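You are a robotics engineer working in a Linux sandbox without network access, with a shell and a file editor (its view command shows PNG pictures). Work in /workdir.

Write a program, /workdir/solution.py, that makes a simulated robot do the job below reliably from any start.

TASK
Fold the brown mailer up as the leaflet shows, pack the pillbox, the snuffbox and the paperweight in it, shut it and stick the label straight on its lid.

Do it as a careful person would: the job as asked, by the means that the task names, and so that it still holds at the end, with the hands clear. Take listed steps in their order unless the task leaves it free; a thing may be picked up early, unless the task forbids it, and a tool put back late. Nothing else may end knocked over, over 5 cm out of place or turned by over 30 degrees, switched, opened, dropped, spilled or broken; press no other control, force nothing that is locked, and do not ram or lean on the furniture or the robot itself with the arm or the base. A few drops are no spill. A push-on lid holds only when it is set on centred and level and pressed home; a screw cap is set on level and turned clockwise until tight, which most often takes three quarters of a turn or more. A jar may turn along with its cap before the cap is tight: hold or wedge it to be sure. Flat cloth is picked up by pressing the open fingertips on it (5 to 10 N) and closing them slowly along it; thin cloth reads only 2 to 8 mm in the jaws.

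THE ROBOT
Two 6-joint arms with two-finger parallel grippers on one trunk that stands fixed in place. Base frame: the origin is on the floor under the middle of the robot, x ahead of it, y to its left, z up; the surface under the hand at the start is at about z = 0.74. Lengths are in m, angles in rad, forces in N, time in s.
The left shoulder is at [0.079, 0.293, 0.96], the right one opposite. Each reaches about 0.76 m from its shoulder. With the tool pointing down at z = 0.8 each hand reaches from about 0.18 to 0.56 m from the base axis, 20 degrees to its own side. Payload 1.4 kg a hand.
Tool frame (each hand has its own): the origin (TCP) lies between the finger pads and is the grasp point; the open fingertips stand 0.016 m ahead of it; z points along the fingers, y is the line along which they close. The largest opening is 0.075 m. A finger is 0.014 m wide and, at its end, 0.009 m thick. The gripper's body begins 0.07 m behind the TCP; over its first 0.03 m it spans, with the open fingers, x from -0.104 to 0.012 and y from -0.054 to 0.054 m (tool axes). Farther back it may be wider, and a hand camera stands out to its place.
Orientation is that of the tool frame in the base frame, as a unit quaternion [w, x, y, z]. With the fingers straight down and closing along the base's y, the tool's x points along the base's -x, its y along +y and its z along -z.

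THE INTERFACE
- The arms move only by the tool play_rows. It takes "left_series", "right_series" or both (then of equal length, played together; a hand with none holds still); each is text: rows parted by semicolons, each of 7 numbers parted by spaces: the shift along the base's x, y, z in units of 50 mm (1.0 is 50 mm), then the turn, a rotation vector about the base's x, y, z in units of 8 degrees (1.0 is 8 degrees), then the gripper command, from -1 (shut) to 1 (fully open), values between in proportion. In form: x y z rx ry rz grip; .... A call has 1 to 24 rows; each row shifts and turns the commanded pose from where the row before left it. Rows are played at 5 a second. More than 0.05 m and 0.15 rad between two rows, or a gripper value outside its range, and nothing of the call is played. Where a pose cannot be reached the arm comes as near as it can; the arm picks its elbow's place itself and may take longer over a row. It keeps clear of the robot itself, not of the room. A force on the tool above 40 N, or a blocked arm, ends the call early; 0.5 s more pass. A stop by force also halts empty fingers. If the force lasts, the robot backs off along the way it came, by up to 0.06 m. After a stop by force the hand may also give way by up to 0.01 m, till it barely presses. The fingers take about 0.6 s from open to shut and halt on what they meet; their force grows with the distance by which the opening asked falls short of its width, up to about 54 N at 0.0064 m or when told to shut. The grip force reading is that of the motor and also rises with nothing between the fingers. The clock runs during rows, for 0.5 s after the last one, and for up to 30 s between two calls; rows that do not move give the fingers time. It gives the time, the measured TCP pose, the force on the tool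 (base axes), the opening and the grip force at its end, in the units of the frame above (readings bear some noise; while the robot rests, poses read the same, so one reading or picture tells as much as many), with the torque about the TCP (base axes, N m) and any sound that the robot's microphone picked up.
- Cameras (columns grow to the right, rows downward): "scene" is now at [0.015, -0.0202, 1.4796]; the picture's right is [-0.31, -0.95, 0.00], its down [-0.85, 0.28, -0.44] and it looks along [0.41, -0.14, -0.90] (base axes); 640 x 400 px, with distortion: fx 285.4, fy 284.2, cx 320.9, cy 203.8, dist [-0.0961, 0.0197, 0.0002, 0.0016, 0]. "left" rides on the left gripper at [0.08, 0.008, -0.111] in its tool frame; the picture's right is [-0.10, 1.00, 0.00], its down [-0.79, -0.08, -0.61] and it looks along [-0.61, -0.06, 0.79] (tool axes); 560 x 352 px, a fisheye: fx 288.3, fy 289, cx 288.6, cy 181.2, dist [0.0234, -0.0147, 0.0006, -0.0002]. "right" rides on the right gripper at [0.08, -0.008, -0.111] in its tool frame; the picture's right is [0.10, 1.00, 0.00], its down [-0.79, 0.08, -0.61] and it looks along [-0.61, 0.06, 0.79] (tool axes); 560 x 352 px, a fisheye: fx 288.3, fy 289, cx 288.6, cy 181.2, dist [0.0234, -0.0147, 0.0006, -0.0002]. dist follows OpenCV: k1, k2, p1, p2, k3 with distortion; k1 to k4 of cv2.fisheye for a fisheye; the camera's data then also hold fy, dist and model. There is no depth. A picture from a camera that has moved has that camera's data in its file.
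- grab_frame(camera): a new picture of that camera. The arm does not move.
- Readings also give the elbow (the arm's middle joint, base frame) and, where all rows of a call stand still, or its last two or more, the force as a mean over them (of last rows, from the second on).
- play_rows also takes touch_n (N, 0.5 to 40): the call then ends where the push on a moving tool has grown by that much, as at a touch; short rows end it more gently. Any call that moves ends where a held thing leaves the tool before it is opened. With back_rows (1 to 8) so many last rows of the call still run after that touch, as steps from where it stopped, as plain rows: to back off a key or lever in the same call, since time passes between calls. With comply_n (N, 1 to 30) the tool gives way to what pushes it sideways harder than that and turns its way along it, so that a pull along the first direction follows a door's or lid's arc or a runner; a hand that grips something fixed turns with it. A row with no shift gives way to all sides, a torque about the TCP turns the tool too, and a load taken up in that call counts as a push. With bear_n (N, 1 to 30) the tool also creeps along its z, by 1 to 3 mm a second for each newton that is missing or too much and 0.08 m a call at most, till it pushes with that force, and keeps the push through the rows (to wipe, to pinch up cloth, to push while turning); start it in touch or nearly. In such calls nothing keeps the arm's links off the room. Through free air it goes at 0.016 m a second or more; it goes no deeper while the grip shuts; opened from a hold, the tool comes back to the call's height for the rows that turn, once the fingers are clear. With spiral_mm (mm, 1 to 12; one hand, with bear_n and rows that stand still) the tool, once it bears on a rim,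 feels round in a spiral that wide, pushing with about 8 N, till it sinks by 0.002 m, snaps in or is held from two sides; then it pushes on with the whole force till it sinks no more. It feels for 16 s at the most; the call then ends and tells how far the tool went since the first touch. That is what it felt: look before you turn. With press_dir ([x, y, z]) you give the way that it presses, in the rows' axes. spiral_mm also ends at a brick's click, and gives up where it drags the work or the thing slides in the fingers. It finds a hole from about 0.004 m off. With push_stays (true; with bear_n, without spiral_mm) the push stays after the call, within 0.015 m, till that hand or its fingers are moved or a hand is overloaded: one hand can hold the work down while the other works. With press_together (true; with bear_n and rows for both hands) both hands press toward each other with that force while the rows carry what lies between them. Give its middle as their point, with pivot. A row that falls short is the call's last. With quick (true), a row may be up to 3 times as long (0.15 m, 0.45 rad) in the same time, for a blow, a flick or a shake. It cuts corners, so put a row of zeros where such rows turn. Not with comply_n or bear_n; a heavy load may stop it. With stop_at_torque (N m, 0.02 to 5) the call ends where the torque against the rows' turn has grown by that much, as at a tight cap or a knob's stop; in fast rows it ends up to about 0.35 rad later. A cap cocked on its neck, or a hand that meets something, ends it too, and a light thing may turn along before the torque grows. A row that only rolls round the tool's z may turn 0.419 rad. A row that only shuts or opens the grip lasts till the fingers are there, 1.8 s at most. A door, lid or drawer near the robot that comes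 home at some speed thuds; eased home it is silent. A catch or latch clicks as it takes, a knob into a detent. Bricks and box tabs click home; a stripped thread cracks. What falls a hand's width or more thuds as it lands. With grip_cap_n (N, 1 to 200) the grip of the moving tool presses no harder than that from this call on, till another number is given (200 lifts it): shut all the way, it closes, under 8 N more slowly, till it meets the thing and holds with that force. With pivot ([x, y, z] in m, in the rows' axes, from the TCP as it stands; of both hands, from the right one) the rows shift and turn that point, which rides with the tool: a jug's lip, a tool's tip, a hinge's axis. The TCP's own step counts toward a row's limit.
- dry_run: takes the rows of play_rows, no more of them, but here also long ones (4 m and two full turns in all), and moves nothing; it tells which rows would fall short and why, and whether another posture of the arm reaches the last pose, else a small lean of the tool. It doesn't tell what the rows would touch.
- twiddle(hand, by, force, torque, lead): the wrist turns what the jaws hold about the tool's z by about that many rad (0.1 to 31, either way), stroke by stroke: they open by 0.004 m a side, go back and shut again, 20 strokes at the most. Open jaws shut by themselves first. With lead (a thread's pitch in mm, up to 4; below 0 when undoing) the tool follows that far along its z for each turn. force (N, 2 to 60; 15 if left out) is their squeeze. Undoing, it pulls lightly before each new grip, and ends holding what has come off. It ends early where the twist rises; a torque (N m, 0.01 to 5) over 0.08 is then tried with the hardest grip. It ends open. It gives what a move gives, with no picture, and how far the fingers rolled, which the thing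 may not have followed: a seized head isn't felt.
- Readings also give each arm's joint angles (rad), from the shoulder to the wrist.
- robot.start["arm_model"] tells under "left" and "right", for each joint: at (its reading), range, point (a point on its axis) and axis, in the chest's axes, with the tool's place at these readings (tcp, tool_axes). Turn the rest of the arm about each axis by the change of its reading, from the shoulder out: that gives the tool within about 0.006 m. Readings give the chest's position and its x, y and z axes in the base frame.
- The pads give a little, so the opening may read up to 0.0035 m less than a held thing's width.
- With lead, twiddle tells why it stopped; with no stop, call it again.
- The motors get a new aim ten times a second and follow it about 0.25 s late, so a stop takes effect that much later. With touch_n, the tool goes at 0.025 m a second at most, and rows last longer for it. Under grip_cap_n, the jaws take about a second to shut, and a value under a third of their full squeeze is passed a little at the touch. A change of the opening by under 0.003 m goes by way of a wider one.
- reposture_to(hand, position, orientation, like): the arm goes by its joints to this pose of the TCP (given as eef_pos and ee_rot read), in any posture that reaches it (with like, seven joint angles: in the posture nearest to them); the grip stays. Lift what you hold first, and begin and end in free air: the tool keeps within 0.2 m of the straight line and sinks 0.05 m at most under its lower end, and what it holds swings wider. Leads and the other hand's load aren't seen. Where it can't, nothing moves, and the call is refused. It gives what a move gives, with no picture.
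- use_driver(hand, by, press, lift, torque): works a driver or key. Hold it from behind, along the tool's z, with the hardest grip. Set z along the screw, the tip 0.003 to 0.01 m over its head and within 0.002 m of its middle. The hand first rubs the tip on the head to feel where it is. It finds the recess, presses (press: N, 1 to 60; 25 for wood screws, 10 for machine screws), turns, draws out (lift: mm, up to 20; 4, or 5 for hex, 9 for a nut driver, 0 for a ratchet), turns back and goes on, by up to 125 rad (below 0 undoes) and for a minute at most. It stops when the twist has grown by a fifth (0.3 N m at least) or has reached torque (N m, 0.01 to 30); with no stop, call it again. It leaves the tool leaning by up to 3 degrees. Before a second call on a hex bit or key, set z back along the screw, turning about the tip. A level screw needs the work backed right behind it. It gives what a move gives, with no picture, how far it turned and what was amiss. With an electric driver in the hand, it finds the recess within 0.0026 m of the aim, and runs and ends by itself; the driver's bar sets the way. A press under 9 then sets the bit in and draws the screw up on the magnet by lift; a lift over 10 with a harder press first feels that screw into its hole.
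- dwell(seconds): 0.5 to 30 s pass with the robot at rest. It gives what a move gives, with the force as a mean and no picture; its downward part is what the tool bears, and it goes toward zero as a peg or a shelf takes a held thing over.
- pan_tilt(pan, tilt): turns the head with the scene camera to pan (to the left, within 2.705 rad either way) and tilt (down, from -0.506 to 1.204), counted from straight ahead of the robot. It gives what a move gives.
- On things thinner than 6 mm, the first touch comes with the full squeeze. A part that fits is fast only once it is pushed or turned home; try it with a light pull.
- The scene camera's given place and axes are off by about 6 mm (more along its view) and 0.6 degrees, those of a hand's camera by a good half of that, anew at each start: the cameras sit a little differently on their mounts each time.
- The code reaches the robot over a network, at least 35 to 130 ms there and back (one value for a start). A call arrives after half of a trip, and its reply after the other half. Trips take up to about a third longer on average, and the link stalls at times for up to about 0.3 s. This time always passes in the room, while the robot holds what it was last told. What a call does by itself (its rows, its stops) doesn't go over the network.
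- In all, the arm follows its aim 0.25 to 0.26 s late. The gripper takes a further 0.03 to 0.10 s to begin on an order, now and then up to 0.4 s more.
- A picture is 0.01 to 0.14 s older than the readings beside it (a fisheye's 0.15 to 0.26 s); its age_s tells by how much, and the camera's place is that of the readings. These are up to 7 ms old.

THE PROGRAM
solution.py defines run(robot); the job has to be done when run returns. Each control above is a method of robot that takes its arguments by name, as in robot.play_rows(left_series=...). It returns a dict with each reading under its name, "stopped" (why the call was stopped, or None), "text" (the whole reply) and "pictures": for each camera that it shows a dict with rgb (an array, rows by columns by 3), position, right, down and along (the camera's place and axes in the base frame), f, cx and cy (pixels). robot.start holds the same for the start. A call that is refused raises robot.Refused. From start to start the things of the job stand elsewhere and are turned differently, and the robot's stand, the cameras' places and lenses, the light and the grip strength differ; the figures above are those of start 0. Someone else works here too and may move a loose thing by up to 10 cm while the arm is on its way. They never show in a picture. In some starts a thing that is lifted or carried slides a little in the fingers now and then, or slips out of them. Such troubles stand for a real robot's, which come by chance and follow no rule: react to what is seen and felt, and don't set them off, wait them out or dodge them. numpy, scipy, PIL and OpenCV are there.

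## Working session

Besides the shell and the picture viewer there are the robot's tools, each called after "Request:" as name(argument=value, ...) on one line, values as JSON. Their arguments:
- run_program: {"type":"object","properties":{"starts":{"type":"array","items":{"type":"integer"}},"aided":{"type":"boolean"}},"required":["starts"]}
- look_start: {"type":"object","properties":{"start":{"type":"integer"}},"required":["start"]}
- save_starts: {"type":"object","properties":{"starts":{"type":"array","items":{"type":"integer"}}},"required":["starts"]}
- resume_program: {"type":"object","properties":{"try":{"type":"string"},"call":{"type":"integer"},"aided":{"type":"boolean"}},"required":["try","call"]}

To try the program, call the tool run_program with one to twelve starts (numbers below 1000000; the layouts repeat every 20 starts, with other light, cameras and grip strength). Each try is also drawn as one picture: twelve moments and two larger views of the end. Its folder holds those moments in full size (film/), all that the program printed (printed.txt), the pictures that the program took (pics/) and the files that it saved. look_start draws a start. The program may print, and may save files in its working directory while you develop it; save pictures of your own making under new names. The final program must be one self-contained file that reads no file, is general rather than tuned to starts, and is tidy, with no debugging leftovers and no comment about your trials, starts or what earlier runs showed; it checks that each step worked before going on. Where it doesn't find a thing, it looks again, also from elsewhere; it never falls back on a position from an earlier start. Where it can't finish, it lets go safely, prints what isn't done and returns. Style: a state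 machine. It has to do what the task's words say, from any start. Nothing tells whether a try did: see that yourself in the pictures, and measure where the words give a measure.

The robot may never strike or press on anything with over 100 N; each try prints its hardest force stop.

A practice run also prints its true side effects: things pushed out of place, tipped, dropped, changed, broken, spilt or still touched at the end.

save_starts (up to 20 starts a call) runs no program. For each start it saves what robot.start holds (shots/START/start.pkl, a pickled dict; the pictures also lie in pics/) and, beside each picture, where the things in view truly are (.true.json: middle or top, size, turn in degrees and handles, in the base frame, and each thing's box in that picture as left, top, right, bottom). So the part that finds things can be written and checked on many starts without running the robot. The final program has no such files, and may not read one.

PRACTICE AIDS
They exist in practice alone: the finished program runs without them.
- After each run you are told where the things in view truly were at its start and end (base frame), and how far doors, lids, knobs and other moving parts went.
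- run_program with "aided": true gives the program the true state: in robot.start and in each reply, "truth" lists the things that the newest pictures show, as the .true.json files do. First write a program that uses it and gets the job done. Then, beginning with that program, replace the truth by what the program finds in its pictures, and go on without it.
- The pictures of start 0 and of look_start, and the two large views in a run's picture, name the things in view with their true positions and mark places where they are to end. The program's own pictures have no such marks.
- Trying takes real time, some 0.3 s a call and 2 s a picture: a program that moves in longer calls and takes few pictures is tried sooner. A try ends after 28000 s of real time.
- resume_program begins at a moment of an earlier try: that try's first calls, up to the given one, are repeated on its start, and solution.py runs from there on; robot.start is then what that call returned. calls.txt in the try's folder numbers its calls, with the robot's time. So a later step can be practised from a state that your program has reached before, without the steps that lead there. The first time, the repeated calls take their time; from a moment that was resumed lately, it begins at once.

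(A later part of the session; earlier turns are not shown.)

```bash
cd /workdir; cat dev/lg.sh; cat /tmp/wedge.py; cat dev/harness.py; cat dev/x1.py
```

```text
#!/bin/bash
# lg.sh RUN FROMPATTERN NLINES
awk -v p="$2" '$0~p{f=1} f' /workdir/runs/$1/log.txt | grep -v "look:\|watch:" | sed -E 's/ +/ /g; s/\[ /[/g; s/\(the readings.*//; s/; the commanded.*//' | head -${3:-40} | cut -c1-${4:-150}
import glob,re,sys
rows=[]
for d in sorted(glob.glob('runs/09[4-6]_*')+glob.glob('runs/1[0-9][0-9]_*')):
    try: L=open(d+'/log.txt').read().split('\n')
    except: continue
    L=[re.sub(r' +',' ',l).replace('[ ','[') for l in L]
    i=next((k for k,l in enumerate(L) if 'wedge_tuck:14' in l),None)
    if i is None: continue
    seen=[l for l in L[:i] if 'SEEN' in l][-1]
    m=re.search(r'\(([-\d.]+) ([-\d.]+) ([-\d.]+)\) err\(([^)]*)\)',seen)
    sb=re.search(r' B=(\d+)',seen).group(1); sl=re.search(r' lid=(-?\d+)',seen); st=re.search(r' tuck=(-?\d+)',seen)
    j=next(k for k in range(i,len(L)) if L[k].startswith('== shut_lid') or 'FAILURE' in L[k] or k==len(L)-1)
    seg=L[i:j+1]; w=[l for l in seg if 'wedge_tuck:14' in l][-1]
    r=re.search(r'r\[([^\]]*)\] d\[([^\]]*)\] g(\d+)',w)
    tm=max(int(x) for l in seg if 'SEEN' not in l for x in re.findall(r'tuck=(-?\d+)',l))
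    felt=[l.split('FELT')[1].strip() for l in seg if 'FELT' in l]
    h=[l for l in L[:i] if 'wedge_tuck:13' in l][-1]; r0=re.search(r'r\[([^\]]*)\] d\[([^\]]*)\]',h)
    tb=re.search(r'B=(\d+)',h).group(1)
    res=re.sub(r'[LR][FB]?[eotiw]=-?\d+ ','',seg[-1].split(':',1)[-1]).split('|')[0]
    rows.append((float(m.group(2)),'%-14s y=%3.0f yaw=%4s e(%s) B%s/%s l%s t%s | r[%s] d[%s] g%s | %s tmax %d %s|%s'%(d[5:].replace('start',''),float(m.group(2)),m.group(3),m.group(4),sb,tb,sl and sl.group(1) or 0,st and st.group(1),r.group(1),r.group(2),r.group(3),felt and felt[0],tm,'S' if any('left the tool' in l for l in L[i-2:i+1]) else '',res)))
for _,s in sorted(rows): print(s)


# ---- DEV HARNESS
import pickle, os, time, traceback, inspect, sys, types
np.set_printoptions(linewidth=200, suppress=True, precision=1)
TRUE_NAME={'front':'front wall','back':'back wall','lid':'lid','tuck':'tuck flap'}
CENTRE={'front':(-78.9,0),'back':(78.9,0),'lid':(156.2,0),'tuck':(230.2,0)}
for _h in HANDS:
    for _a,_b,_c in (('front ear','front ear',(-77.7,117.3)),('back ear','back ear',(77.7,117.3)),('wing','lid wing',(157,106.8)),('outer','outer wall',(0,126)),('top','wall top',(0,156.8)),('inner','inner wall',(0,187))):
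        TRUE_NAME[_h+' '+_a]=_h+' '+_b; CENTRE[_h+' '+_a]=(_c[0],_c[1]*SIDE[_h])
CFG=dict(truth=True,stop=None,resume=None,snap=True)
_LOG=[None]
def log(*a):
    if _LOG[0] is None: _LOG[0]=open(CFG.get('log','log.txt'),'w')
    print(*a,file=_LOG[0],flush=True)
SPENT,CALLS=Counter(),Counter()
class Spy:
    def __init__(s, robot, n=0):
        s.r=robot; s.start=robot.start; s.Refused=robot.Refused; s.n=n; s.truth={}; s.now={}; s.clock=0; s.take(robot.start)
    def take(s,r):
        s.clock=r.get('clock',s.clock)
        if r.get('truth'):
            s.now={t['name'].replace('brown mailer ',''):t for t in r['truth']}
            for k in ('brown mailer','label feeder','label','pillbox','snuffbox','paperweight'):
                if k in s.now and k in s.truth and k!='label':
                    d=np.linalg.norm(np.subtract(s.now[k]['centre'],s.truth[k]['centre']))
                    if d>0.02: log('   MOVED',k,'%d mm'%(d*1000),s.now[k]['centre'],s.now[k]['yaw'],s.now[k]['tilt'],'call',s.n)
            s.truth.update(s.now)
    def __getattr__(s, name):
        def call(**k):
            s.n+=1
            t0=time.time(); r=getattr(s.r,name)(**k); SPENT[name]+=time.time()-t0; CALLS[name]+=1
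            if name!='dry_run': s.take(r)
            if name in('play_rows','dwell'):
                ex=[l for l in r['text'].split('\n') if l and not l.startswith(('left_','right_','clock','chest','head','left joints','right joints','stops so far'))]
                if ex or r['stopped']: log('   [call %d]'%s.n,r['stopped'],ex)
            return r
        return call
def _mkpose(p,R): return Pose(p,R)
_m=types.ModuleType('devmod'); _m._mkpose=_mkpose; _mkpose.__module__='devmod'; sys.modules['devmod']=_m
Pose.__reduce__=lambda s:(_mkpose,(s.p,s.R))
def short(n): return ''.join({'right':'R','left':'L','outer':'o','inner':'i','top':'t','front':'F','back':'B','ear':'e','wing':'w'}.get(w,w) for w in n.split())
def fmt_angles(a,hide=()): return ' '.join('%s=%d'%(short(n),round(v)) for n,v in a.items() if abs(v)>=1 and n not in hide)
def true_angles(T): return {n:T[k]['now'] for n,k in TRUE_NAME.items() if k in T}
def true_mailer(T,now=None):
    now=now or T; A=true_angles(T); P=Mailer(Pose(),A).panel_poses()
    pairs=[(P[n].apply(np.r_[CENTRE[n],1.4]*MM),now[k]['centre']) for n,k in TRUE_NAME.items() if k in now and ('wing' not in n and n not in('lid','tuck') and 'ear' not in n or abs(A.get('back',0))<1)]
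    if 'brown mailer' in now: pairs+=[(np.zeros(3),now['brown mailer']['centre'])]*2
    if len(pairs)<3: return None
    a,b=(np.array(x)[:,:2] for x in zip(*pairs)); a0,b0=a-a.mean(0),b-b.mean(0)
    yaw=np.degrees(np.arctan2((a0[:,0]*b0[:,1]-a0[:,1]*b0[:,0]).sum(),(a0*b0).sum()))
    if np.sqrt((a0**2).sum())<0.1 and 'brown mailer' in now: yaw=now['brown mailer']['yaw']+90
    return Mailer(Pose.level(*(b.mean(0)-about(EZ,yaw)[:2,:2]@a.mean(0)),yaw),A)
def fmt_pose(p): return '(%.1f %.1f %.1f)'%(p.p[0]*1000,p.p[1]*1000,p.yaw)
def status(rig,hide=()):
    s=rig.robot; m=true_mailer(s.truth,s.now)
    return fmt_angles(true_angles(s.truth),hide)+(' | '+fmt_pose(m.pose)+(' t%d'%s.now['brown mailer']['tilt'] if s.now.get('brown mailer',{}).get('tilt') else '') if m else '')
def pack_view(v): return dict(rgb=v.rgb,focal=v.focal,centre=v.centre,dist=v.dist,fisheye=v.fisheye,pose=(v.pose.p,v.pose.R),name=v.name)
def unpack_view(d): return View(dict(rgb=d['rgb'],f=d['focal'][0],fy=d['focal'][1],cx=d['centre'][0]+.5,cy=d['centre'][1]+.5,dist=d['dist'],model='fisheye' if d['fisheye'] else ''),Pose(*d['pose']),d['name'])
JOB=[None]
def snap(rig,views,tag,**kw):
    if CFG['snap']:
        pickle.dump(dict(views=[pack_view(v) for v in views],truth=rig.robot.truth,now=rig.robot.now,off=getattr(JOB[0],'off',Pose()),
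        hands={h:(rig.tip(h).p,rig.tip(h).R,rig.opening(h),rig.joints(h)) for h in HANDS},**kw),open('snap_%04d_%s.pkl'%(rig.robot.n,tag),'wb'))
def unsnap(path):
    d=pickle.load(open(path,'rb'))
    if 'views' in d: d['views']=[unpack_view(v) for v in d['views']]
    else: d['views']=[unpack_view(d)]
    return d
def watch_plays(job):
    rig=job.rig; orig=rig.play
    def play(rows,*a,**k):
        ok=orig(rows,*a,**k); f=sys._getframe(1)
        while f.f_code.co_name in('move','grip','stroke','play','approach'): f=f.f_back
        box=job.mailer.pose if job.mailer else Pose()
        log('  %3d %s:%d'%(rig.robot.n,f.f_code.co_name,f.f_lineno-f.f_code.co_firstlineno),'' if ok else 'STOP',
            *['%s%s d%s g%d'%(h[0],Side(box,h).local(rig.tip(h).p).round().astype(int),(Side(box,h).local(rig.aimed(h).p)-Side(box,h).local(rig.tip(h).p)).round().astype(int),rig.opening(h)*1000) for h in rows],'|',status(rig,HIDE[0]))
        return ok
    rig.play=play
HIDE=[()]
_fit_mailer=fit_mailer
def fit_mailer(views,before,expected,fixed):
    t0=time.process_time(); m,q=_fit_mailer(views,before,expected,fixed); job=JOB[0]
    if job:
        s=job.rig.robot; t=true_mailer(s.truth,s.now); bad=''
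        if t:
            e=t.pose.step_to(m.pose); bad='err(%.0f %.0f %.1f) '%(e[0]*1000,e[1]*1000,np.degrees(e[5]))
            bad+=' '.join('%s %d/%d'%(short(n),m[n],t[n]) for n in NAMES[1:] if TRUE_NAME[n] in s.now and abs(m[n]-t[n])>(3.5 if n in('front','back','lid') else 7) and n not in fixed and n.split()[-1] not in('top','inner'))
        log('  SEEN q%d %.1fs'%(q,time.process_time()-t0),fmt_angles({n:v for n,v in m.angles.items() if abs(v)>4 and n not in fixed}),fmt_pose(m.pose),bad)
        snap(job.rig,views,'survey',before=(before.pose,before.angles),expected=expected,fixed=fixed)
    return m,q
class LogEyes(Eyes):
    def err(s,name,P,turn=0):
        t=s.rig.robot.truth.get(name)
        return name+' '+('None' if P is None else fmt_pose(P)+(' err %s %d'%(((P.p[:2]-t['centre'][:2])/MM).round(),wrap(P.yaw-t['yaw']-turn,180)) if t else ''))
    def find_blank(s,attempt):
        b=Eyes.find_blank(s,attempt); t=true_mailer(s.rig.robot.truth,s.rig.robot.now); log('  BLANK',b and fmt_pose(b),t and fmt_pose(t.pose)); return b
    def find_things(s):
        r=Eyes.find_things(s); log('  THINGS',*[s.err(n,P) for n,P in r.items()]); return r
    def look_closely(s,name,spot,grasp):
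        r=Eyes.look_closely(s,name,spot,grasp); log('  CLOSE',s.err(name,r),grasp); return r
    def find_label(s):
        r=Eyes.find_label(s); log('  LABEL',s.err('label',r,90)); return r
    def look_at_label(s,label):
        r=Eyes.look_at_label(s,label); log('  LABEL',s.err('label',r,90)); return r
    def label_slip(s,hold):
        r=Eyes.label_slip(s,hold); log('  SLIP',r and fmt_pose(r),hold); return r
    def survey(s,*a):
        r=Eyes.survey(s,*a)
        if is_shut(r,22): log('  GAPE',round(180-r['lid']-r['back']))
        return r
    def glance(s,mailer,expected,fixed):
        V=[]; lk=s.rig.look; s.rig.look=lambda *a,**k:V.append(lk(*a,**k)) or V[-1]
        r=Eyes.glance(s,mailer,expected,fixed); del s.rig.look; t=true_mailer(s.rig.robot.truth,s.rig.robot.now)
        log('  GLANCE',fmt_pose(mailer.pose),'->',r and fmt_pose(r),'true',t and fmt_pose(t.pose)); snap(s.rig,V,'glance',before=(mailer.pose,mailer.angles),expected=expected(r or mailer.pose),fixed=fixed); return r
    def label_on_lid(s,box):
        r=Eyes.label_on_lid(s,box); log('  ONLID',r and fmt_pose(r)); return r
_feel=feel_lid
def feel_lid(rig,side):
    r=_feel(rig,side)
    if JOB[0]: log('  FELT',np.round(r).astype(int))
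    return r
_run=run
def run(robot):
    t0=time.time(); job=JOB[0]=Job(Spy(robot)); rig=job.rig; job.eyes=LogEyes(rig); watch_plays(job); state=job.find_blank
    lg=globals()['let_go']
    def let_go_logged(r): log('LET GO',traceback.format_exc()[-420:]); lg(r)
    globals()['let_go']=let_go_logged
    try:
        while state and state.__name__!=CFG['stop']:
            last=rig.robot.n
            if len(job.locked)==2: HIDE[0]=[n for n in PANELS if 'ear' in n or n.split()[-1] in STRIP]
            nxt=job.step(state)
            if rig.robot.n!=last: log('== %s from call %d t=%d real=%d:'%(state.__name__,last,rig.robot.clock,time.time()-t0),status(rig))
            if state.__name__ in CFG: CFG[state.__name__](job)
            state=nxt
        if 'after' in CFG: CFG['after'](job)
    except Failure as e: print('FAILURE',state.__name__,e); log('FAILURE',e)
    except Exception: print(traceback.format_exc()[-400:]); log(traceback.format_exc())
    print('end t=%d cpu=%d'%(rig.robot.clock,time.process_time()),status(rig,HIDE[0]))
    log('spent',{k:(CALLS[k],round(v)) for k,v in SPENT.items()})
    log('repeats',{k:v for k,v in job.attempts.items() if v>1})

def after(job):
    rig=job.rig
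    if 'label' in rig.robot.truth:
        t=rig.robot.truth['label']; b=true_mailer(rig.robot.truth,rig.robot.now).pose
        log('LABEL AT',(b.local(t['centre'])/MM).round(),round(wrap(t['yaw']+90-b.yaw)),t['tilt'],job.hold)
CFG.update(after=after)
```

```bash
cd /workdir; cat src/e_moves.py src/f_walls.py src/j_zeyes.py
```

```text
# ------------------------------------------------------------ basic moves

class Side:
    """The mailer's frame as one hand sees it, in mm: u towards the lid, w out to that hand's side, z up.

    An attitude is (yaw, lean along u, lean along w), in degrees; yaw 90 has the hand's camera outwards.
    A fourth angle, if given, pitches the hand so placed towards the lid.
    """

    def __init__(self, box, hand):
        self.box, self.hand, self.sign = box, hand, SIDE[hand]

    def pose(self, point, att):
        yaw, ahead, out, pitch = (*att, 0)[:4]
        axes = attitude(-self.sign * yaw, np.hypot(ahead, out), np.degrees(np.arctan2(self.sign * out, ahead)))
        return self.box * Pose(np.multiply(point, (MM, self.sign * MM, MM)), about(EY, pitch) @ axes)

    def vector(self, parts):
        return self.box.R @ np.multiply(parts, (1, self.sign, 1))

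    def wrench(self, push, lever=(0, 0, 0)):
        """Force and torque at the tip point for a push that acts `lever` away from it."""
        return np.r_[self.vector(push), np.cross(self.vector(lever) * MM, self.vector(push))]

    def leg(self, point, att, push=(0, 0, 0), gap=None):
        return Leg(self.pose(point, att), None if gap is None else gap * MM, self.wrench(push))

    def reach(self, att, direction):
        """How far the shut, rounded fingertips stand out from the tip point in this direction."""
        x, y, z = self.pose((0, 0, 0), att).R.T @ self.vector(direction)
        return 2 * abs(x) + 4.5 * abs(y) + 3 * (1 - z)

    def local(self, point):
        return self.box.local(point) * (1, self.sign, 1) / MM


def tilted(yaw, lean):
    """The attitude of a hand that leans towards its camera, so that its two fingertips stay level."""
    return yaw, -lean * cosd(yaw), lean * sind(yaw)


def hold_down(rig, side, point, att, force, gap=0, above=(0, 0, 70), near=(0, 0, 12)):
    """Press down with the fingertips, less hard if the arm cannot. `above` and `near` are stops on the way in."""
    point, push = np.array(point, float), -force * EZ if np.isscalar(force) else force
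    rows = rig.swing(side.hand, side.pose(point + above, att), gap * MM)
    rows += rig.line(side.hand, [side.leg(point + near, att)], after=rows[-1])
    for share in (1, 0.8, 0.65):
        legs = [side.leg(point, att), side.leg(point, att, share * push)]
        if rig.play({side.hand: rows + rig.line(side.hand, legs, 0.04, after=rows[-1] if rows else None)}):
            return
        if np.linalg.norm(side.local(rig.tip(side.hand).p) - point) > 20:
            break
        rows = []
    raise OutOfReach(f'the {side.hand} hand cannot hold the mailer down')


def let_up(rig, hand, shift):
    """Rows that take the push off and draw the hand back."""
    return rig.line(hand, [Leg(None, push=NO_PUSH), rig.aimed(hand).shifted(shift)], 0.12)


def stroke(rig, hand, legs, speed=0.06, spin=35.0):
    """Move one hand through legs while the other, if it holds the card down, takes up its sideways push."""
    rows = {hand: rig.line(hand, legs, speed, spin)}
    holder, before = rig.row[OTHER[hand]], rig.row[hand].push[:3]
    if holder.push[2] < -5:
        lever = rig.aimed(hand).p - rig.aimed(OTHER[hand]).p
        forces = [row.push[:3] - before for row in rows[hand]]
        shares = [np.r_[0.35 * force[:2], 0, 0, 0, 0.45 * np.cross(lever, force)[2]] for force in forces]
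        rows[OTHER[hand]] = [holder._replace(push=holder.push - share) for share in shares]
    return rig.play(rows)


DRAG_FOLLOWS = 0.82
FLAT_HOLDS = [((u, 80, CARD), (8, ahead, 10)) for ahead in (0, -10, 10) for u in (80, 115, 45, 15)]
STRIP_HOLDS = [((-22, 188, CARD), (yaw, ahead, 14)) for ahead in (0, 8, -8) for yaw in (8, 20)]


def way_along(box, step, hand):
    """A hand's side of the mailer at stops along a step of the mailer's pose."""
    count = 1 + int(abs(step[5]) / 0.15)
    return [Side(box.nudged(step * k / count), hand) for k in range(count + 1)]


def with_rub(legs, force):
    """The legs with a push along their way added, against the friction of what is slid."""
    rubs = [np.r_[force * unit(b.pose.p - a.pose.p + 1e-9), 0, 0, 0] for a, b in zip(legs, legs[1:])]
    return [leg._replace(push=leg.push + rub) for leg, rub in zip(legs, rubs[:1] + rubs)]


def drag_blank(rig, box, goal, holds):
    """Press on the card with both hands and draw it to the goal. It slips, so the hands go a little farther.

    Each hand takes the first of the holds, each a point and an attitude, that leaves it room.
    """
    above, legs = {}, {}
    for hand in HANDS:
        way = way_along(box, box.step_to(goal) / DRAG_FOLLOWS, hand)
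        first, last = way[0], way[-1]
        point, att = max(holds, key=lambda hold: min(0.04, rig.room(hand, [first.pose(*hold), last.pose(*hold)])))
        above[hand] = rig.swing(hand, first.pose(point + 70 * EZ, att), 0)
        stops = [side.leg(point, att, -7 * EZ) for side in way]
        legs[hand] = [first.leg(point + 10 * EZ, att), first.leg(point, att), stops[0], *with_rub(stops, 3.5)]
        legs[hand] += [stops[-1], Leg(None, push=NO_PUSH)]
        legs[hand] += [last.pose(np.add(point, way_out), att) for way_out in ((0, 0, 15), (-15, 25, 60))]
    rig.play(above)
    return rig.play(rig.together(legs, 0.06))


def slide_box(rig, box, goal, lean=16):
    """Clamp the box between the hands by its side walls and slide it to the goal. The hands lean outwards."""
    above, legs, wall = {}, {}, np.array([0, 100, 32])
    atts = [(yaw, ahead, lean) for ahead in (0, -8, 8, -15, 15, -24, 24) for yaw in (8, 0, 16, -10)]
    for hand in HANDS:
        way = way_along(box, box.step_to(goal), hand)
        first, last = way[0], way[-1]
        ends = [(side, wall + off) for side in (first, last) for off in ((0, 5, 0), (0, 20, 65))]
        att = max(atts, key=lambda att: min(0.03, rig.room(hand, [side.pose(point, att) for side, point in ends])))
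        above[hand] = rig.swing(hand, first.pose(wall + (0, 15, 71), att), 0)
        clamps = [side.leg(wall + 5 * EY, att, -5 * EY) for side in way]
        legs[hand] = [first.leg(wall + way_in, att) for way_in in ((0, 15, 11), (0, 13, 0))]
        legs[hand] += [clamps[0], *with_rub(clamps, 1.5), clamps[-1]]
        legs[hand] += [last.leg(wall + way_out, att) for way_out in ((0, 8, 1), (0, 18, 5), (0, 20, 61))]
    rig.play(above)
    return rig.play(rig.together(legs, 0.05))


# ------------------------------------------------- front and back walls

class Flap:
    """A flap in a Side's terms. Unfolded, it runs from the point `hinge` along `out`; it folds towards `up`."""

    def __init__(self, hinge, out, radius, up=EZ, along=EY):
        self.hinge, self.out, self.radius = np.array(hinge, float), np.array(out, float), radius
        self.up, self.along = up, along

    def radial(self, angle):
        return self.out * cosd(angle) + self.up * sind(angle)

    def point(self, angle, radius=None, behind=0.0):
        """A point on the flap, by default on its edge, or a little behind its outer face."""
        return self.hinge + (radius or self.radius) * self.radial(angle) - behind * self.radial(angle + 90)

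    def push(self, angle, bend, bite=0.0):
        """A force from its parts round the hinge and towards it."""
        return bend * self.radial(angle + 90) - bite * self.radial(angle)


def ear_flap(wall, angle):
    """The ear of the front or back wall, with that wall at this angle."""
    way = 1 if wall == 'back' else -1
    wall = Flap((way * WALL_U, EAR_V, CARD / 2), way * EX, 55)
    return Flap(wall.hinge, EY, 48, wall.radial(angle + 90), wall.radial(angle))


def lift_edge(rig, side, flap, att, bite, bend, top, rest=0.0, roll=15, slant=0.0):
    """Push on a flap's cut edge with the side of a fingertip, carry the edge up by friction, and let it back.

    Tells whether the edge stayed on the fingertip.
    """
    att = np.array(att, float)
    foot = flap.point(rest) * (1, 1, 0) + side.reach(att, -flap.out) * flap.out + (side.reach(att, -EZ) - 1) * EZ
    stroke(rig, side.hand, [side.leg(foot + 8 * flap.out + 10 * EZ, att), side.leg(foot + 5 * flap.out, att, -1.5 * EZ),
                            side.leg(foot - 2 * flap.out, att, -3 * flap.out - 1.5 * EZ),
                            side.leg(foot, att, slant * EY - 0.85 * bite * flap.out - 1.5 * EZ)], 0.04)
    offset = side.local(rig.tip(side.hand).p) - flap.point(rest)
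    angles = np.r_[rest + np.array([0, 4, 8, 13]), np.linspace(rest + 20, top, int((top - rest) / 10))]
    legs = []
    for angle in angles:
        share = min((angle - rest) / 16, 1)
        push = flap.push(angle, bend * share, bite) + slant * cosd(angle) * EY
        legs.append(side.leg(flap.point(angle) + offset, att + np.r_[0, flap.out[:2]] * roll * share, push))
    stroke(rig, side.hand, legs)
    held = rig.is_near(side.hand, [rig.row[side.hand]], 0.022)
    back = np.linspace(top, 0.45 * top, 4)
    legs = [side.leg(flap.point(angle) + offset + k * 4 * flap.out, att) for k, angle in enumerate(back)]
    stroke(rig, side.hand, legs + [side.leg(flap.point(back[-1]) + offset + 28 * flap.out, att)], 0.1)
    return held


def lift_back(rig, mailer):
    """Hold the floor down and lift lid and back wall by the edge of a wing, till the wall keeps a bend."""
    hand = 'left' if mailer.pose.p[1] > 0.02 else 'right'
    lifter, holder, att = mailer.side(hand), mailer.side(OTHER[hand]), (-45, -12, 15)
    wing, rest = Flap((WALL_U, 104, CARD / 2), EX, 143), mailer['back']
    rows = rig.swing(hand, lifter.pose((150, 200, 120), att), 0)
    rig.play({hand: rows + rig.swing(hand, lifter.pose((212, 104, 60), att), after=rows[-1])})
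    hold_down(rig, holder, (8, 0, 3), (90, -8, 35), 22)
    if rest > 5 or any(lift_edge(rig, lifter, wing, att, bite, 2.5, 36, slant=-1.5) for bite in (6, 7)):
        lift_edge(rig, lifter, wing, att, 4, 2.5, 74, max(rest, 8), slant=-1.2)
    rig.move(hand, [lifter.pose((190, 170, 130), att)], 0.12)
    rig.play({holder.hand: let_up(rig, holder.hand, holder.vector((0, 30, 60)) * MM)})


def press_over(rig, side, flap, way, rest, top, hold):
    """Hook a fingertip behind a raised flap, press the flap over to `top`, hold it there and let it back.

    At some angles of the flap, the way gives: the tip's distance from the hinge, behind the flap and along the hinge,
    the bending moment, the share of the force that goes towards the hinge, and the hand's attitude.
    """
    def leg(angle, push=True, clear=0.0, wide=0.0):
        radius, behind, w, moment, bite, *att = (np.interp(angle, list(way), part) for part in zip(*way.values()))
        force = moment / (radius * MM) * np.clip((angle - rest) / 35, 0, 1)
        point = flap.point(angle, radius + wide, behind) + w * flap.along
        point -= clear * unit(flap.radial(angle + 90) * (1, 1, 0))
        return side.leg(point, att, flap.push(angle, force, bite * force + 0.7) * push)

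    def drawn(pose):
        return pose * Pose((0, 0, -0.06))

    first = leg(rest, False, 14, 6).pose
    rig.approach(side.hand, drawn(first), 0, [first])
    stroke(rig, side.hand, [leg(angle) for angle in np.linspace(rest, top, 2 + int((top - rest) / 10))])
    rig.robot.dwell(seconds=hold)
    legs = [leg(angle, False) for angle in np.linspace(top - 10, 100, 4)] + [leg(88, False, 3), leg(78, False, 8)]
    stroke(rig, side.hand, legs + [drawn(legs[-1].pose)], 0.1)


BACK_WAY = {10: (150, 17, 86, 0.33, 0.3, -70, 0, 30, 0),
            36: (137, 37, 84, 0.33, 0.3, -70, 0, 30, 0),
            60: (122, 30, 82, 0.33, 0.3, -70, 0, 30, 0),
            90: (103, 15, 76, 0.33, 0.6, -70, 6, 30, 0),
            108: (73, 9, 70, 0.32, 0.9, -70, 16, 32, 0),
            122: (48, 7, 66, 0.32, 0.9, -70, 16, 28, 0),
            135: (44, 6, 66, 0.36, 0.5, -70, 10, 20, 0),
            155: (42, 5, 66, 0.62, 0.3, -70, 0, 12, 0)}
FRONT_WAY = {44: (47, 15, -78, 0.33, 0.1, 70, 0, 41, -9),
             70: (43, 10, -78, 0.33, 0.1, 70, 0, 41, -12),
             90: (42, 7, -78, 0.33, 0.15, 70, 0, 41, -15),
             132: (44, 6, -78, 0.38, 0.2, 70, 0, 41, -9),
             155: (45, 5, -78, 0.6, 0.2, 70, 0, 41, -6)}


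def press_back(rig, mailer):
    """Fold the back wall far over the floor, so that it springs back to upright."""
    hold_down(rig, mailer.side('left'), (-10, 172, 3), tilted(97, 42), 22, 60)
    press_over(rig, mailer.side('right'), Flap((WALL_U, 0, CARD / 2), EX, 143), BACK_WAY, mailer['back'], 160, 8)
    rig.play({'left': let_up(rig, 'left', (0, 0.03, 0.08))})


def press_front(rig, mailer, more):
    """Fold the front wall far over the floor, so that it springs back to upright."""
    right, att = mailer.side('right'), (70, 0, 41)
    hold_down(rig, mailer.side('left'), (-8, 182, 3), tilted(92, 32), 22, 60)
    rig.play({'right': rig.swing('right', right.pose((-110, 40, 130), att), 0)})
    press_over(rig, right, Flap((-WALL_U, 0, CARD / 2), -EX, 55.2), FRONT_WAY, mailer['front'] - 3, 161 + more, 10)
    rig.play({'left': let_up(rig, 'left', (0, 0.03, 0.08))})
    rig.move('right', [right.pose((-110, 60, 140), att)], 0.12)


def lift_front(rig, mailer):
    """Tip the blank back by its lid, pinch the raised front wall and bend it up against the table."""
    tipper, pincher, back = mailer.side('left'), mailer.side('right'), min(mailer['back'], 82) + mailer['lid'] / 2
    lid, att = Flap((WALL_U, 35, 1.4), EX, 118), (80, -38, 20)
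    tips = [tipper.leg(lid.point(back - a, behind=-1.4 - tipper.reach(att, EX)), att) for a in (-11, 1, 9, 17, 24.5)]
    lean, gap, wall = 42, 50, Flap((-WALL_U, 65, 1.4), -EX, 16)
    jaws, across = (90, 0, 15, -lean), np.array([cosd(lean), 0, sind(lean)]) * gap / 2
    under = wall.point(90 - lean)
    before = under + (-52, 0, 8) + across
    rig.approach('right', pincher.pose(before + (10, 20, 70), jaws), gap * MM, [pincher.leg(before, jaws)])
    aside = tips[0].pose.shifted(tipper.vector((-15, 130, 20)) * MM)
    rig.approach('left', aside, 0, tips[:1], 0.12)
    rig.move('left', tips[1:], 0.04)
    rig.move('right', [pincher.leg(under + across, jaws)], 0.04)

    def leg(angle, bend=1.0):
        return Leg(pincher.pose(wall.point(angle), jaws[:3] + (angle - 90,)), None,
                   pincher.wrench(-3.5 * bend * EZ, wall.hinge + 103 * EX - wall.point(angle)))

    rig.move('left', tips[-2:-1], 0.04)
    rig.move('right', [pincher.leg(under + across / 2, jaws, gap=gap / 2), leg(90 - lean)._replace(gap=0)], 0.02)
    rig.move('left', tips[-3::-1] + [aside], 0.12)
    rig.play({'left': rig.swing('left', PARK['left'])})
    rig.move('right', [leg(a) for a in (52, 60, 70, 80, 92)], 0.04, 25)
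    rig.robot.dwell(seconds=3)
    rig.move('right', [leg(80, 0.5), leg(65, 0), leg(55, 0)], 0.04, 25)
    rig.grip('right', 0.02)
    rig.move('right', [pincher.pose(wall.point(55, 75) + 10 * EZ, jaws[:3] + (-35,))], 0.08)


# ------------------------------------------------------------------ looking

def watch_pose(box, hand):
    """A pose from which a hand's camera has the whole mailer in view."""
    level = Pose.level(max(box.p[0], 0.345), box.p[1], np.clip(box.yaw, -8, 8))
    return Side(level, hand).pose((-70, 160, 220), (25, -8, 22))


THING_AREA, LABEL_AREA = ((0.44, 0.2), (0.29, 0.42)), ((0.38, -0.38), (0.22, 0.24))


class Eyes:
    """Finds the things of the job in the cameras' pictures."""

    def __init__(self, rig):
        self.rig, self.views = rig, []

    def find_blank(self, attempt):
        """The flat blank's pose by the scene camera, which is set right by it."""
        rig = self.rig
        rig.robot.pan_tilt(pan=(0, -0.25, 0.25, 0)[attempt % 4 - 1], tilt=1.12)
        view = rig.look('scene')
        blank = search_blank(view, Pose.level(0.32, 0, 0), 0.27, np.arange(-48, 49, 4))
        for reaches in ((12, 8, 5, 3), (4, 3, 3)):
            camera, _ = camera_from_blank(view, blank, view.pose, reaches, (0.02, 0.03))
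            if camera is None:
                return None
            seen = view.pose * camera.inverse() * blank
            blank = Pose.level(*view.on_level(view.project(seen.p)[None], TABLE_Z)[0, :2], seen.yaw)
        camera, _ = camera_from_blank(view, blank, view.pose, (4, 3, 3), (0.006, 0.01))
        if camera is None:
            return None
        rig.scene_error = rig.scene_error * view.pose.inverse() * camera
        return blank

    def watch(self, box):
        """Pictures of the mailer from both hands and the head."""
        rig = self.rig
        rig.fly({hand: watch_pose(box, hand) for hand in HANDS}, OPENING)
        return [rig.look('scene'), rig.look('left', steady=True), rig.look('right')]

    def survey(self, mailer, expected, fixed):
        """The mailer as it is now. If it isn't seen where it should be, it is sought all over the table."""
        for attempt in range(3):
            self.views = self.watch(mailer.pose)
            seen, support = fit_mailer(self.views, mailer, expected, fixed)
            if support < 0.8 * WELL_SEEN:
                park(self.rig)
                guess = mailer.folded(expected) if attempt else mailer
                mailer = mailer.placed(search_mailer(self.rig.look('scene'), guess, 0.22, np.arange(-90, 91, 6)).pose)
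            elif attempt or np.linalg.norm(seen.pose.p - mailer.pose.p) < 0.07:
                if is_shut(seen, NEARLY_SHUT):
                    return seen.folded({'lid': 180 - seen['back'] - lid_gape(self.views[1:], seen.pose)})
                return seen
            else:
                mailer, self.rig.card = seen, Shape(seen).points()
        raise Failure('lost sight of the mailer')

    def glance(self, mailer, expected, fixed):
        """The mailer's pose by the head and the left hand while the right hand is at work on it, or None.

        It may have slid to or from the robot; `expected` gives, for a pose, the likely angles of the hinges in work.
        """
        self.rig.fly({'left': watch_pose(mailer.pose, 'left')}, OPENING)
        views, fits = [self.rig.look('scene'), self.rig.look('left', steady=True)], []
        for slid in (0, -12, 12, -24, 24):
            pose = mailer.pose * Pose(slid * MM * EX)
            angles = expected(pose)
            fits.append(Fit(views, Mailer(pose, mailer.angles | angles | fixed)))
            fits[-1].refine((8, 5, 3, 3), [0.3 if name in fixed else 8 if name in angles else 2 for name in NAMES])
        fit = max(fits, key=Fit.total)
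        return fit.mailer.pose if fit.total() > WELL_SEEN else None

    def tour(self, hand, area, z):
        """Views of an area, each with the part to search: first from the head, then also from a hand over it."""
        rig, (middle, reach) = self.rig, area
        park(rig)
        yield rig.look('scene'), middle, reach
        for share in ((0, 0), (-0.3, 0.45), (0.3, 0.3), (0, -0.45)):
            target = middle + np.multiply(share, reach) * (1, SIDE[hand])
            pose = looking_at(hand, np.r_[target, z], 0, 12, 180, 0.34)
            if rig.arms[hand].room(pose) > 0:
                rig.play({hand: rig.swing(hand, pose, OPENING)})
                yield rig.look('scene'), middle, reach
                yield rig.look(hand, steady=True), target, 0.18

    def find_things(self):
        """Where each of the things to pack stands."""
        spots = {}
        for view, around, reach in self.tour('left', THING_AREA, TABLE_Z):
            for name in THINGS.keys() - spots.keys():
                spot, score = find_thing(view, name, around, reach)
                if score > 0.7:
                    spots[name] = spot
            if len(spots) == len(THINGS):
                return {name: spots[name] for name in THINGS}
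        raise Failure('could not find the ' + ' and the '.join(THINGS.keys() - spots.keys()))

    def look_closely(self, name, spot, grasp):
        """A thing's pose from just before the grasp, or None if it isn't there."""
        rig = self.rig
        rig.fly({'left': grasp_pose(spot.p, grasp) * Pose((0, 0, -0.07))}, OPENING)
        view = rig.look('left', steady=True)
        for reach, least in ((0.045, 0.5), (0.12, 0.65)):
            found, score = find_thing(view, name, spot.p[:2], reach)
            if score > least:
                return found
        return None

    def find_label(self):
        """The label's pose on its feeder."""
        for view, around, reach in self.tour('right', LABEL_AREA, LABEL_Z):
            label, score = find_label(view, around, reach)
            if score > 0.7:
                return label
        raise Failure('could not find the label')

    def look_at_label(self, label):
        """The label's pose from close by, or None if it isn't there."""
        rig = self.rig
        rig.play({'right': rig.swing('right', looking_at('right', label.p, label.yaw, 0, 0, 0.19), OPENING)})
        label, score = find_label(rig.look('right', steady=True), label.p[:2], 0.07)
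        return label if score > 0.7 else None

    def label_slip(self, hold):
        """How the label lies in the right hand, against how it should, or None if it isn't there."""
        rig = self.rig
        meant = label_in_hand(rig.tip('right'), hold)
        fits = [fit_label(view, fit_label(view, meant)[0]) for view in (rig.look('scene'), rig.look('left'))]
        label, score = fits[0] if fits[0][1] > 0.4 else max(fits, key=lambda fit: fit[1])
        if score < 0.2:
            return None
        return sure_slip(meant.inverse() * label) if score > 0.4 else Pose()

    def label_on_lid(self, box):
        """The label's pose against its place on the lid by the latest survey, or None if it isn't there."""
        place = label_place(box)
        sightings = [find_label(view, place.p[:2], 0.07, place.p[2]) for view in self.views]
        label, score = max(sightings, key=lambda found: min(found[1], 0.8))
        return place.inverse() * label if score > 0.6 else None
```

```bash
cd /workdir; python3 /tmp/wedge.py | cut -c1-220
```

```text
102_196        y= -5 yaw=-1.8 e(0 -2 0.3) B84/85 l0 t46 | r[41 5 134] d[-15 0 3] g32 | [-5 127 24 38] tmax 133 | F=86 B=91 lid=91 tuck=88 
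101_198        y= -4 yaw= 0.4 e(-5 -4 -0.2) B83/84 l0 t46 | r[40 6 131] d[-12 -1 6] g35 | [-5 128 27 42] tmax 135 | F=88 B=91 lid=91 tuck=88 
101_182        y= -4 yaw=-0.1 e(-4 -2 -0.1) B82/84 l4 t45 | r[43 6 133] d[-16 -1 5] g35 | [-7 128 24 42] tmax 132 | F=88 B=91 lid=91 tuck=88 
101_185        y= -3 yaw=-0.8 e(-1 10 -0.2) B83/85 l0 t45 | r[41 6 133] d[-14 -1 4] g35 | [-6 126 24 41] tmax 131 | F=88 B=91 lid=91 tuck=88 
101_196        y= -3 yaw= 1.4 e(-1 -3 0.1) B84/85 l0 t45 | r[41 6 132] d[-14 -1 5] g32 | [-5 129 25 39] tmax 135 | F=87 B=91 lid=91 tuck=88 
101_1019       y= -2 yaw=-0.7 e(-1 3 -0.4) B85/86 l0 t45 | r[35 7 133] d[-10 -2 3] g35 | [-2 124 25 40] tmax 127 | F=83 B=91 lid=91 tuck=88 
102_190        y= -2 yaw= 0.2 e(0 3 0.8) B83/83 l16 t39 | r[23 10 121] d[-9 -5 10] g34 | [9 132 35 42] tmax 61 | F=91 B=91 lid=55 tuck=36 
102_206        y= -2 yaw=-1.1 e(4 -1 0.1) B86/86 l0 t46 | r[37 5 133] d[-11 0 4] g32 | [-2 127 25 38] tmax 132 | F=86 B=91 lid=91 tuck=88 
101_190        y=  0 yaw=-1.1 e(0 4 1.0) B94/91 l30 t42 | r[13 8 123] d[-20 -3 -7] g35 | [16 129 25 42] tmax -42 | F=88 B=91 lid=52 tuck=-42 
102_197        y=  0 yaw=-2.2 e(1 -7 -0.6) B82/84 l0 t47 | r[41 5 133] d[-13 0 5] g33 | [-5 128 25 39] tmax 135 | F=87 B=91 lid=91 tuck=88 
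101_197        y=  1 yaw= 0.2 e(1 -7 -0.7) B84/86 l0 t45 | r[40 5 131] d[-14 0 5] g35 | [-5 128 27 42] tmax 132 | F=86 B=91 lid=91 tuck=88 
101_186        y=  2 yaw= 1.8 e(-2 -0 -0.3) B82/83 l11 t42 | r[32 4 133] d[-12 1 1] g32 | [2 124 25 36] tmax 122 | F=83 B=91 lid=91 tuck=88 
101_1007       y=  3 yaw= 0.5 e(-14 6 -0.6) B84/85 l6 t44 | r[33 6 133] d[-9 -1 3] g34 | [1 123 25 39] tmax 122 | F=82 B=91 lid=91 tuck=88 
102_169        y= 32 yaw=-0.8 e(-8 -12 -0.2) B83/84 l0 t45 | r[44 11 132] d[-17 -6 5] g49 | [-14 124 24 56] tmax 92 | F=89 B=85 lid=2 tuck=50 
102_214        y= 38 yaw= 0.1 e(6 10 0.1) B82/84 l7 t57 | r[45 15 122] d[-20 -10 14] g34 | [-11 139 34 49] tmax 50 | F=89 B=91 lid=22 tuck=38 
102_172        y= 40 yaw= 1.1 e(-1 3 -0.1) B82/84 l0 t45 | r[41 6 134] d[-13 -1 4] g35 | [-6 126 24 41] tmax 151 | F=89 B=91 lid=36 tuck=82 
102_189        y= 41 yaw= 3.2 e(7 0 -0.4) B85/85 l0 t46 | r[42 13 121] d[-15 -8 16] g35 | [-8 139 36 50] tmax 138 S| F=85 B=91 lid=75 tuck=98 
101_189        y= 44 yaw=-3.3 e(7 1 -0.2) B84/84 l0 t45 | r[41 5 132] d[-14 0 5] g32 | [-5 130 26 39] tmax 134 | F=89 B=91 lid=91 tuck=88 
102_141        y= 46 yaw= 2.3 e(2 -4 -0.1) B83/84 l0 t47 | r[40 6 134] d[-13 -1 4] g35 | [-5 126 24 40] tmax 131 | F=88 B=91 lid=91 tuck=88 
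101_194        y= 46 yaw=-0.5 e(-2 15 0.6) B83/84 l0 t46 | r[42 7 136] d[-14 -2 1] g32 | [-5 125 21 36] tmax 132 | F=84 B=91 lid=91 tuck=88 
102_129        y= 47 yaw=-0.2 e(-4 2 0.4) B82/83 l0 t46 | r[44 11 133] d[-16 -6 5] g45 | [-12 124 24 52] tmax 117 | F=89 B=86 lid=-1 tuck=65 
102_149        y= 49 yaw= 2.8 e(-4 7 0.1) B86/87 l0 t44 | r[41 7 128] d[-16 -2 8] g25 | [-2 141 30 37] tmax 142 | F=88 B=91 lid=91 tuck=88 
```

```bash
cd /workdir; grep -n "^==" runs/102_start181/log.txt | cut -c1-200 | head -40; dev/lg.sh 102_start181 "press_back|hold_down" 5 200
```

```text
3:== find_blank from call 0 t=4 real=6:  | (331.7 15.0 -10.7)
22:== calibrate from call 3 t=40 real=64:  | (331.7 15.0 -10.7)
41:== calibrate from call 30 t=76 real=124:  | (331.7 15.0 -10.7)
44:== find_label from call 57 t=77 real=127:  | (331.7 15.0 -10.7)
61:== clear_table from call 59 t=94 real=151:  | (331.8 15.0 -10.7)
78:== clear_table from call 72 t=114 real=176:  | (331.8 15.0 -10.7)
95:== clear_table from call 85 t=131 real=201:  | (331.8 15.0 -10.7)
101:== clear_table from call 98 t=138 real=215:  | (331.8 15.0 -10.7)
108:== centre_blank from call 105 t=153 real=242:  | (297.9 129.9 -1.3)
122:== lift_back_wall from call 113 t=187 real=293: B=26 Lw=1 | (298.0 130.0 -1.2)
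133:== raise_back_wall from call 128 t=222 real=349: B=79 lid=1 LBe=-9 Lw=2 RBe=-10 Rw=1 | (267.0 135.2 2.2)
140:== make_room from call 143 t=237 real=378: B=79 lid=1 LBe=-9 Lw=1 RBe=-9 Rw=1 | (412.3 140.0 -0.5)
156:== lift_front_wall from call 151 t=275 real=441: F=48 B=66 LBe=-7 Lw=1 RBe=-7 Rw=1 | (401.0 138.0 0.0)
167:== raise_front_wall from call 169 t=310 real=490: F=87 B=66 LFe=-10 LBe=-7 Lw=1 RFe=-10 RBe=-7 Rw=1 | (401.4 138.0 0.2)
181:== fold_ears from call 182 t=358 real=553: F=84 B=73 LFe=-10 LBe=-7 Lw=1 RFe=87 RBe=84 Rw=1 | (401.4 138.0 0.2)
195:== fold_ears from call 199 t=405 real=618: F=82 B=70 LFe=92 LBe=85 Lw=1 RFe=87 RBe=83 Rw=1 | (401.0 138.0 0.3)
208:== fold_sides from call 216 t=432 real=657: F=88 B=79 tuck=-2 LFe=92 LBe=85 Lw=1 RFe=87 RBe=83 Rw=4 | (401.0 138.0 0.7)
218:== fold_sides from call 230 t=456 real=696: F=88 B=79 tuck=-1 LFe=92 LBe=85 Lw=1 RFe=87 RBe=83 Rw=4 Rt=21 Ri=3 | (401.8 138.0 0.9)
228:== fold_sides from call 242 t=482 real=741: F=88 B=78 tuck=-1 LFe=92 LBe=85 Lw=1 RFe=87 RBe=84 Rw=4 Ro=43 Rt=22 Ri=3 | (402.0 137.9 1.0)
241:== fold_sides from call 254 t=509 real=791: F=88 B=79 lid=1 tuck=-2 LFe=92 LBe=85 Lw=1 RFe=87 RBe=84 Rw=5 Ro=42 Rt=22 Ri=3 | (402.0 138.0 1.0)
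262:== fold_sides from call 268 t=548 real=852: F=87 B=79 tuck=-1 LFe=92 LBe=85 Lw=1 RFe=87 RBe=84 Rw=5 Ro=52 Rt=36 Ri=70 | (401.0 136.9 -3.4)
275:== fold_sides from call 291 t=575 real=888: F=88 B=79 lid=1 tuck=-2 LFe=92 LBe=85 Lw=1 RFe=87 RBe=84 Rw=5 Ro=51 Rt=36 Ri=70 | (401.0 136.6 -3.8)
296:== fold_sides from call 305 t=612 real=948: F=88 B=79 tuck=-1 LFe=92 LBe=85 Lw=1 RFe=87 RBe=83 Rw=5 Ro=52 Rt=36 Ri=72 | (404.0 136.0 -8.1)
304:== fold_sides from call 328 t=626 real=967: F=88 B=76 tuck=-1 LFe=92 LBe=85 Lw=1 RFe=87 RBe=83 Rw=5 Ro=52 Rt=36 Ri=72 | (407.0 138.6 0.0)
317:== fold_sides from call 337 t=652 real=1002: F=88 B=79 lid=1 tuck=-2 LFe=92 LBe=85 Lw=1 RFe=87 RBe=84 Rw=5 Ro=51 Rt=36 Ri=72 | (407.0 138.1 -0.5)
347:== fold_sides from call 351 t=714 real=1101: F=78 B=77 tuck=-1 LFe=92 LBe=85 Lw=1 Lo=14 RFe=87 RBe=83 Rw=5 Ro=51 Rt=28 Ri=71 | (387.2 186.1 9.8)
356:== fold_sides from call 381 t=728 real=1118: F=88 B=74 tuck=-1 LFe=92 LBe=85 Lw=1 Lo=14 RFe=87 RBe=83 Rw=5 Ro=51 Rt=28 Ri=71 | (406.7 143.9 0.7)
369:== fold_sides from call 390 t=754 real=1154: F=88 B=79 lid=1 tuck=-2 LFe=92 LBe=85 Lw=1 Lo=14 RFe=87 RBe=84 Rw=5 Ro=51 Rt=28 Ri=72 | (406.4 143.5 0.2)
391:== fold_sides from call 404 t=792 real=1224: F=70 B=78 tuck=-2 LFe=92 LBe=86 Lw=1 Lo=14 RFe=77 RBe=88 Rw=5 Ro=48 Rt=2 Ri=71 | (424.8 155.9 -3.2)
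404:== fold_sides from call 427 t=819 real=1267: F=87 B=79 lid=1 tuck=-2 LFe=92 LBe=85 Lo=14 RFe=87 RBe=88 Rw=5 Ro=48 Rt=2 Ri=72 | (421.8 155.2 -5.0)
427:== fold_sides from call 441 t=858 real=1331: F=87 B=77 tuck=-1 LFe=91 LBe=85 Lo=14 RFe=87 RBe=88 Rw=5 Ro=52 Rt=4 Ri=75 | (406.1 92.5 -3.0)
436:== fold_sides from call 464 t=872 real=1353: F=88 B=76 tuck=-1 LFe=91 LBe=85 Lo=14 RFe=87 RBe=88 Rw=5 Ro=51 Rt=4 Ri=75 | (407.9 137.1 -0.4)
 115 hold_down:7 r[2 5 0] d[6 -5 3] g0 | | (298.0 130.1 -1.3)
 116 lift_edge:7 l[202 100 1] d[1 4 0] g0 r[5 6 0] d[3 -6 3] g0 | | (298.0 130.1 -1.3)
 117 lift_edge:17 l[173 100 84] d[1 0 1] g0 r[4 6 -1] d[4 -6 4] g0 | B=27 lid=13 Lw=11 | (298.0 130.2 -1.3)
 118 lift_edge:21 l[224 100 42] d[0 0 -1] g0 r[2 4 0] d[6 -4 3] g0 | B=6 lid=-2 | (298.0 130.0 -1.4)
 119 lift_edge:7 l[205 104 2] d[-4 0 -1] g0 r[4 5 0] d[4 -5 3] g0 | B=5 lid=-2 | (298.0 130.0 -1.4)
```

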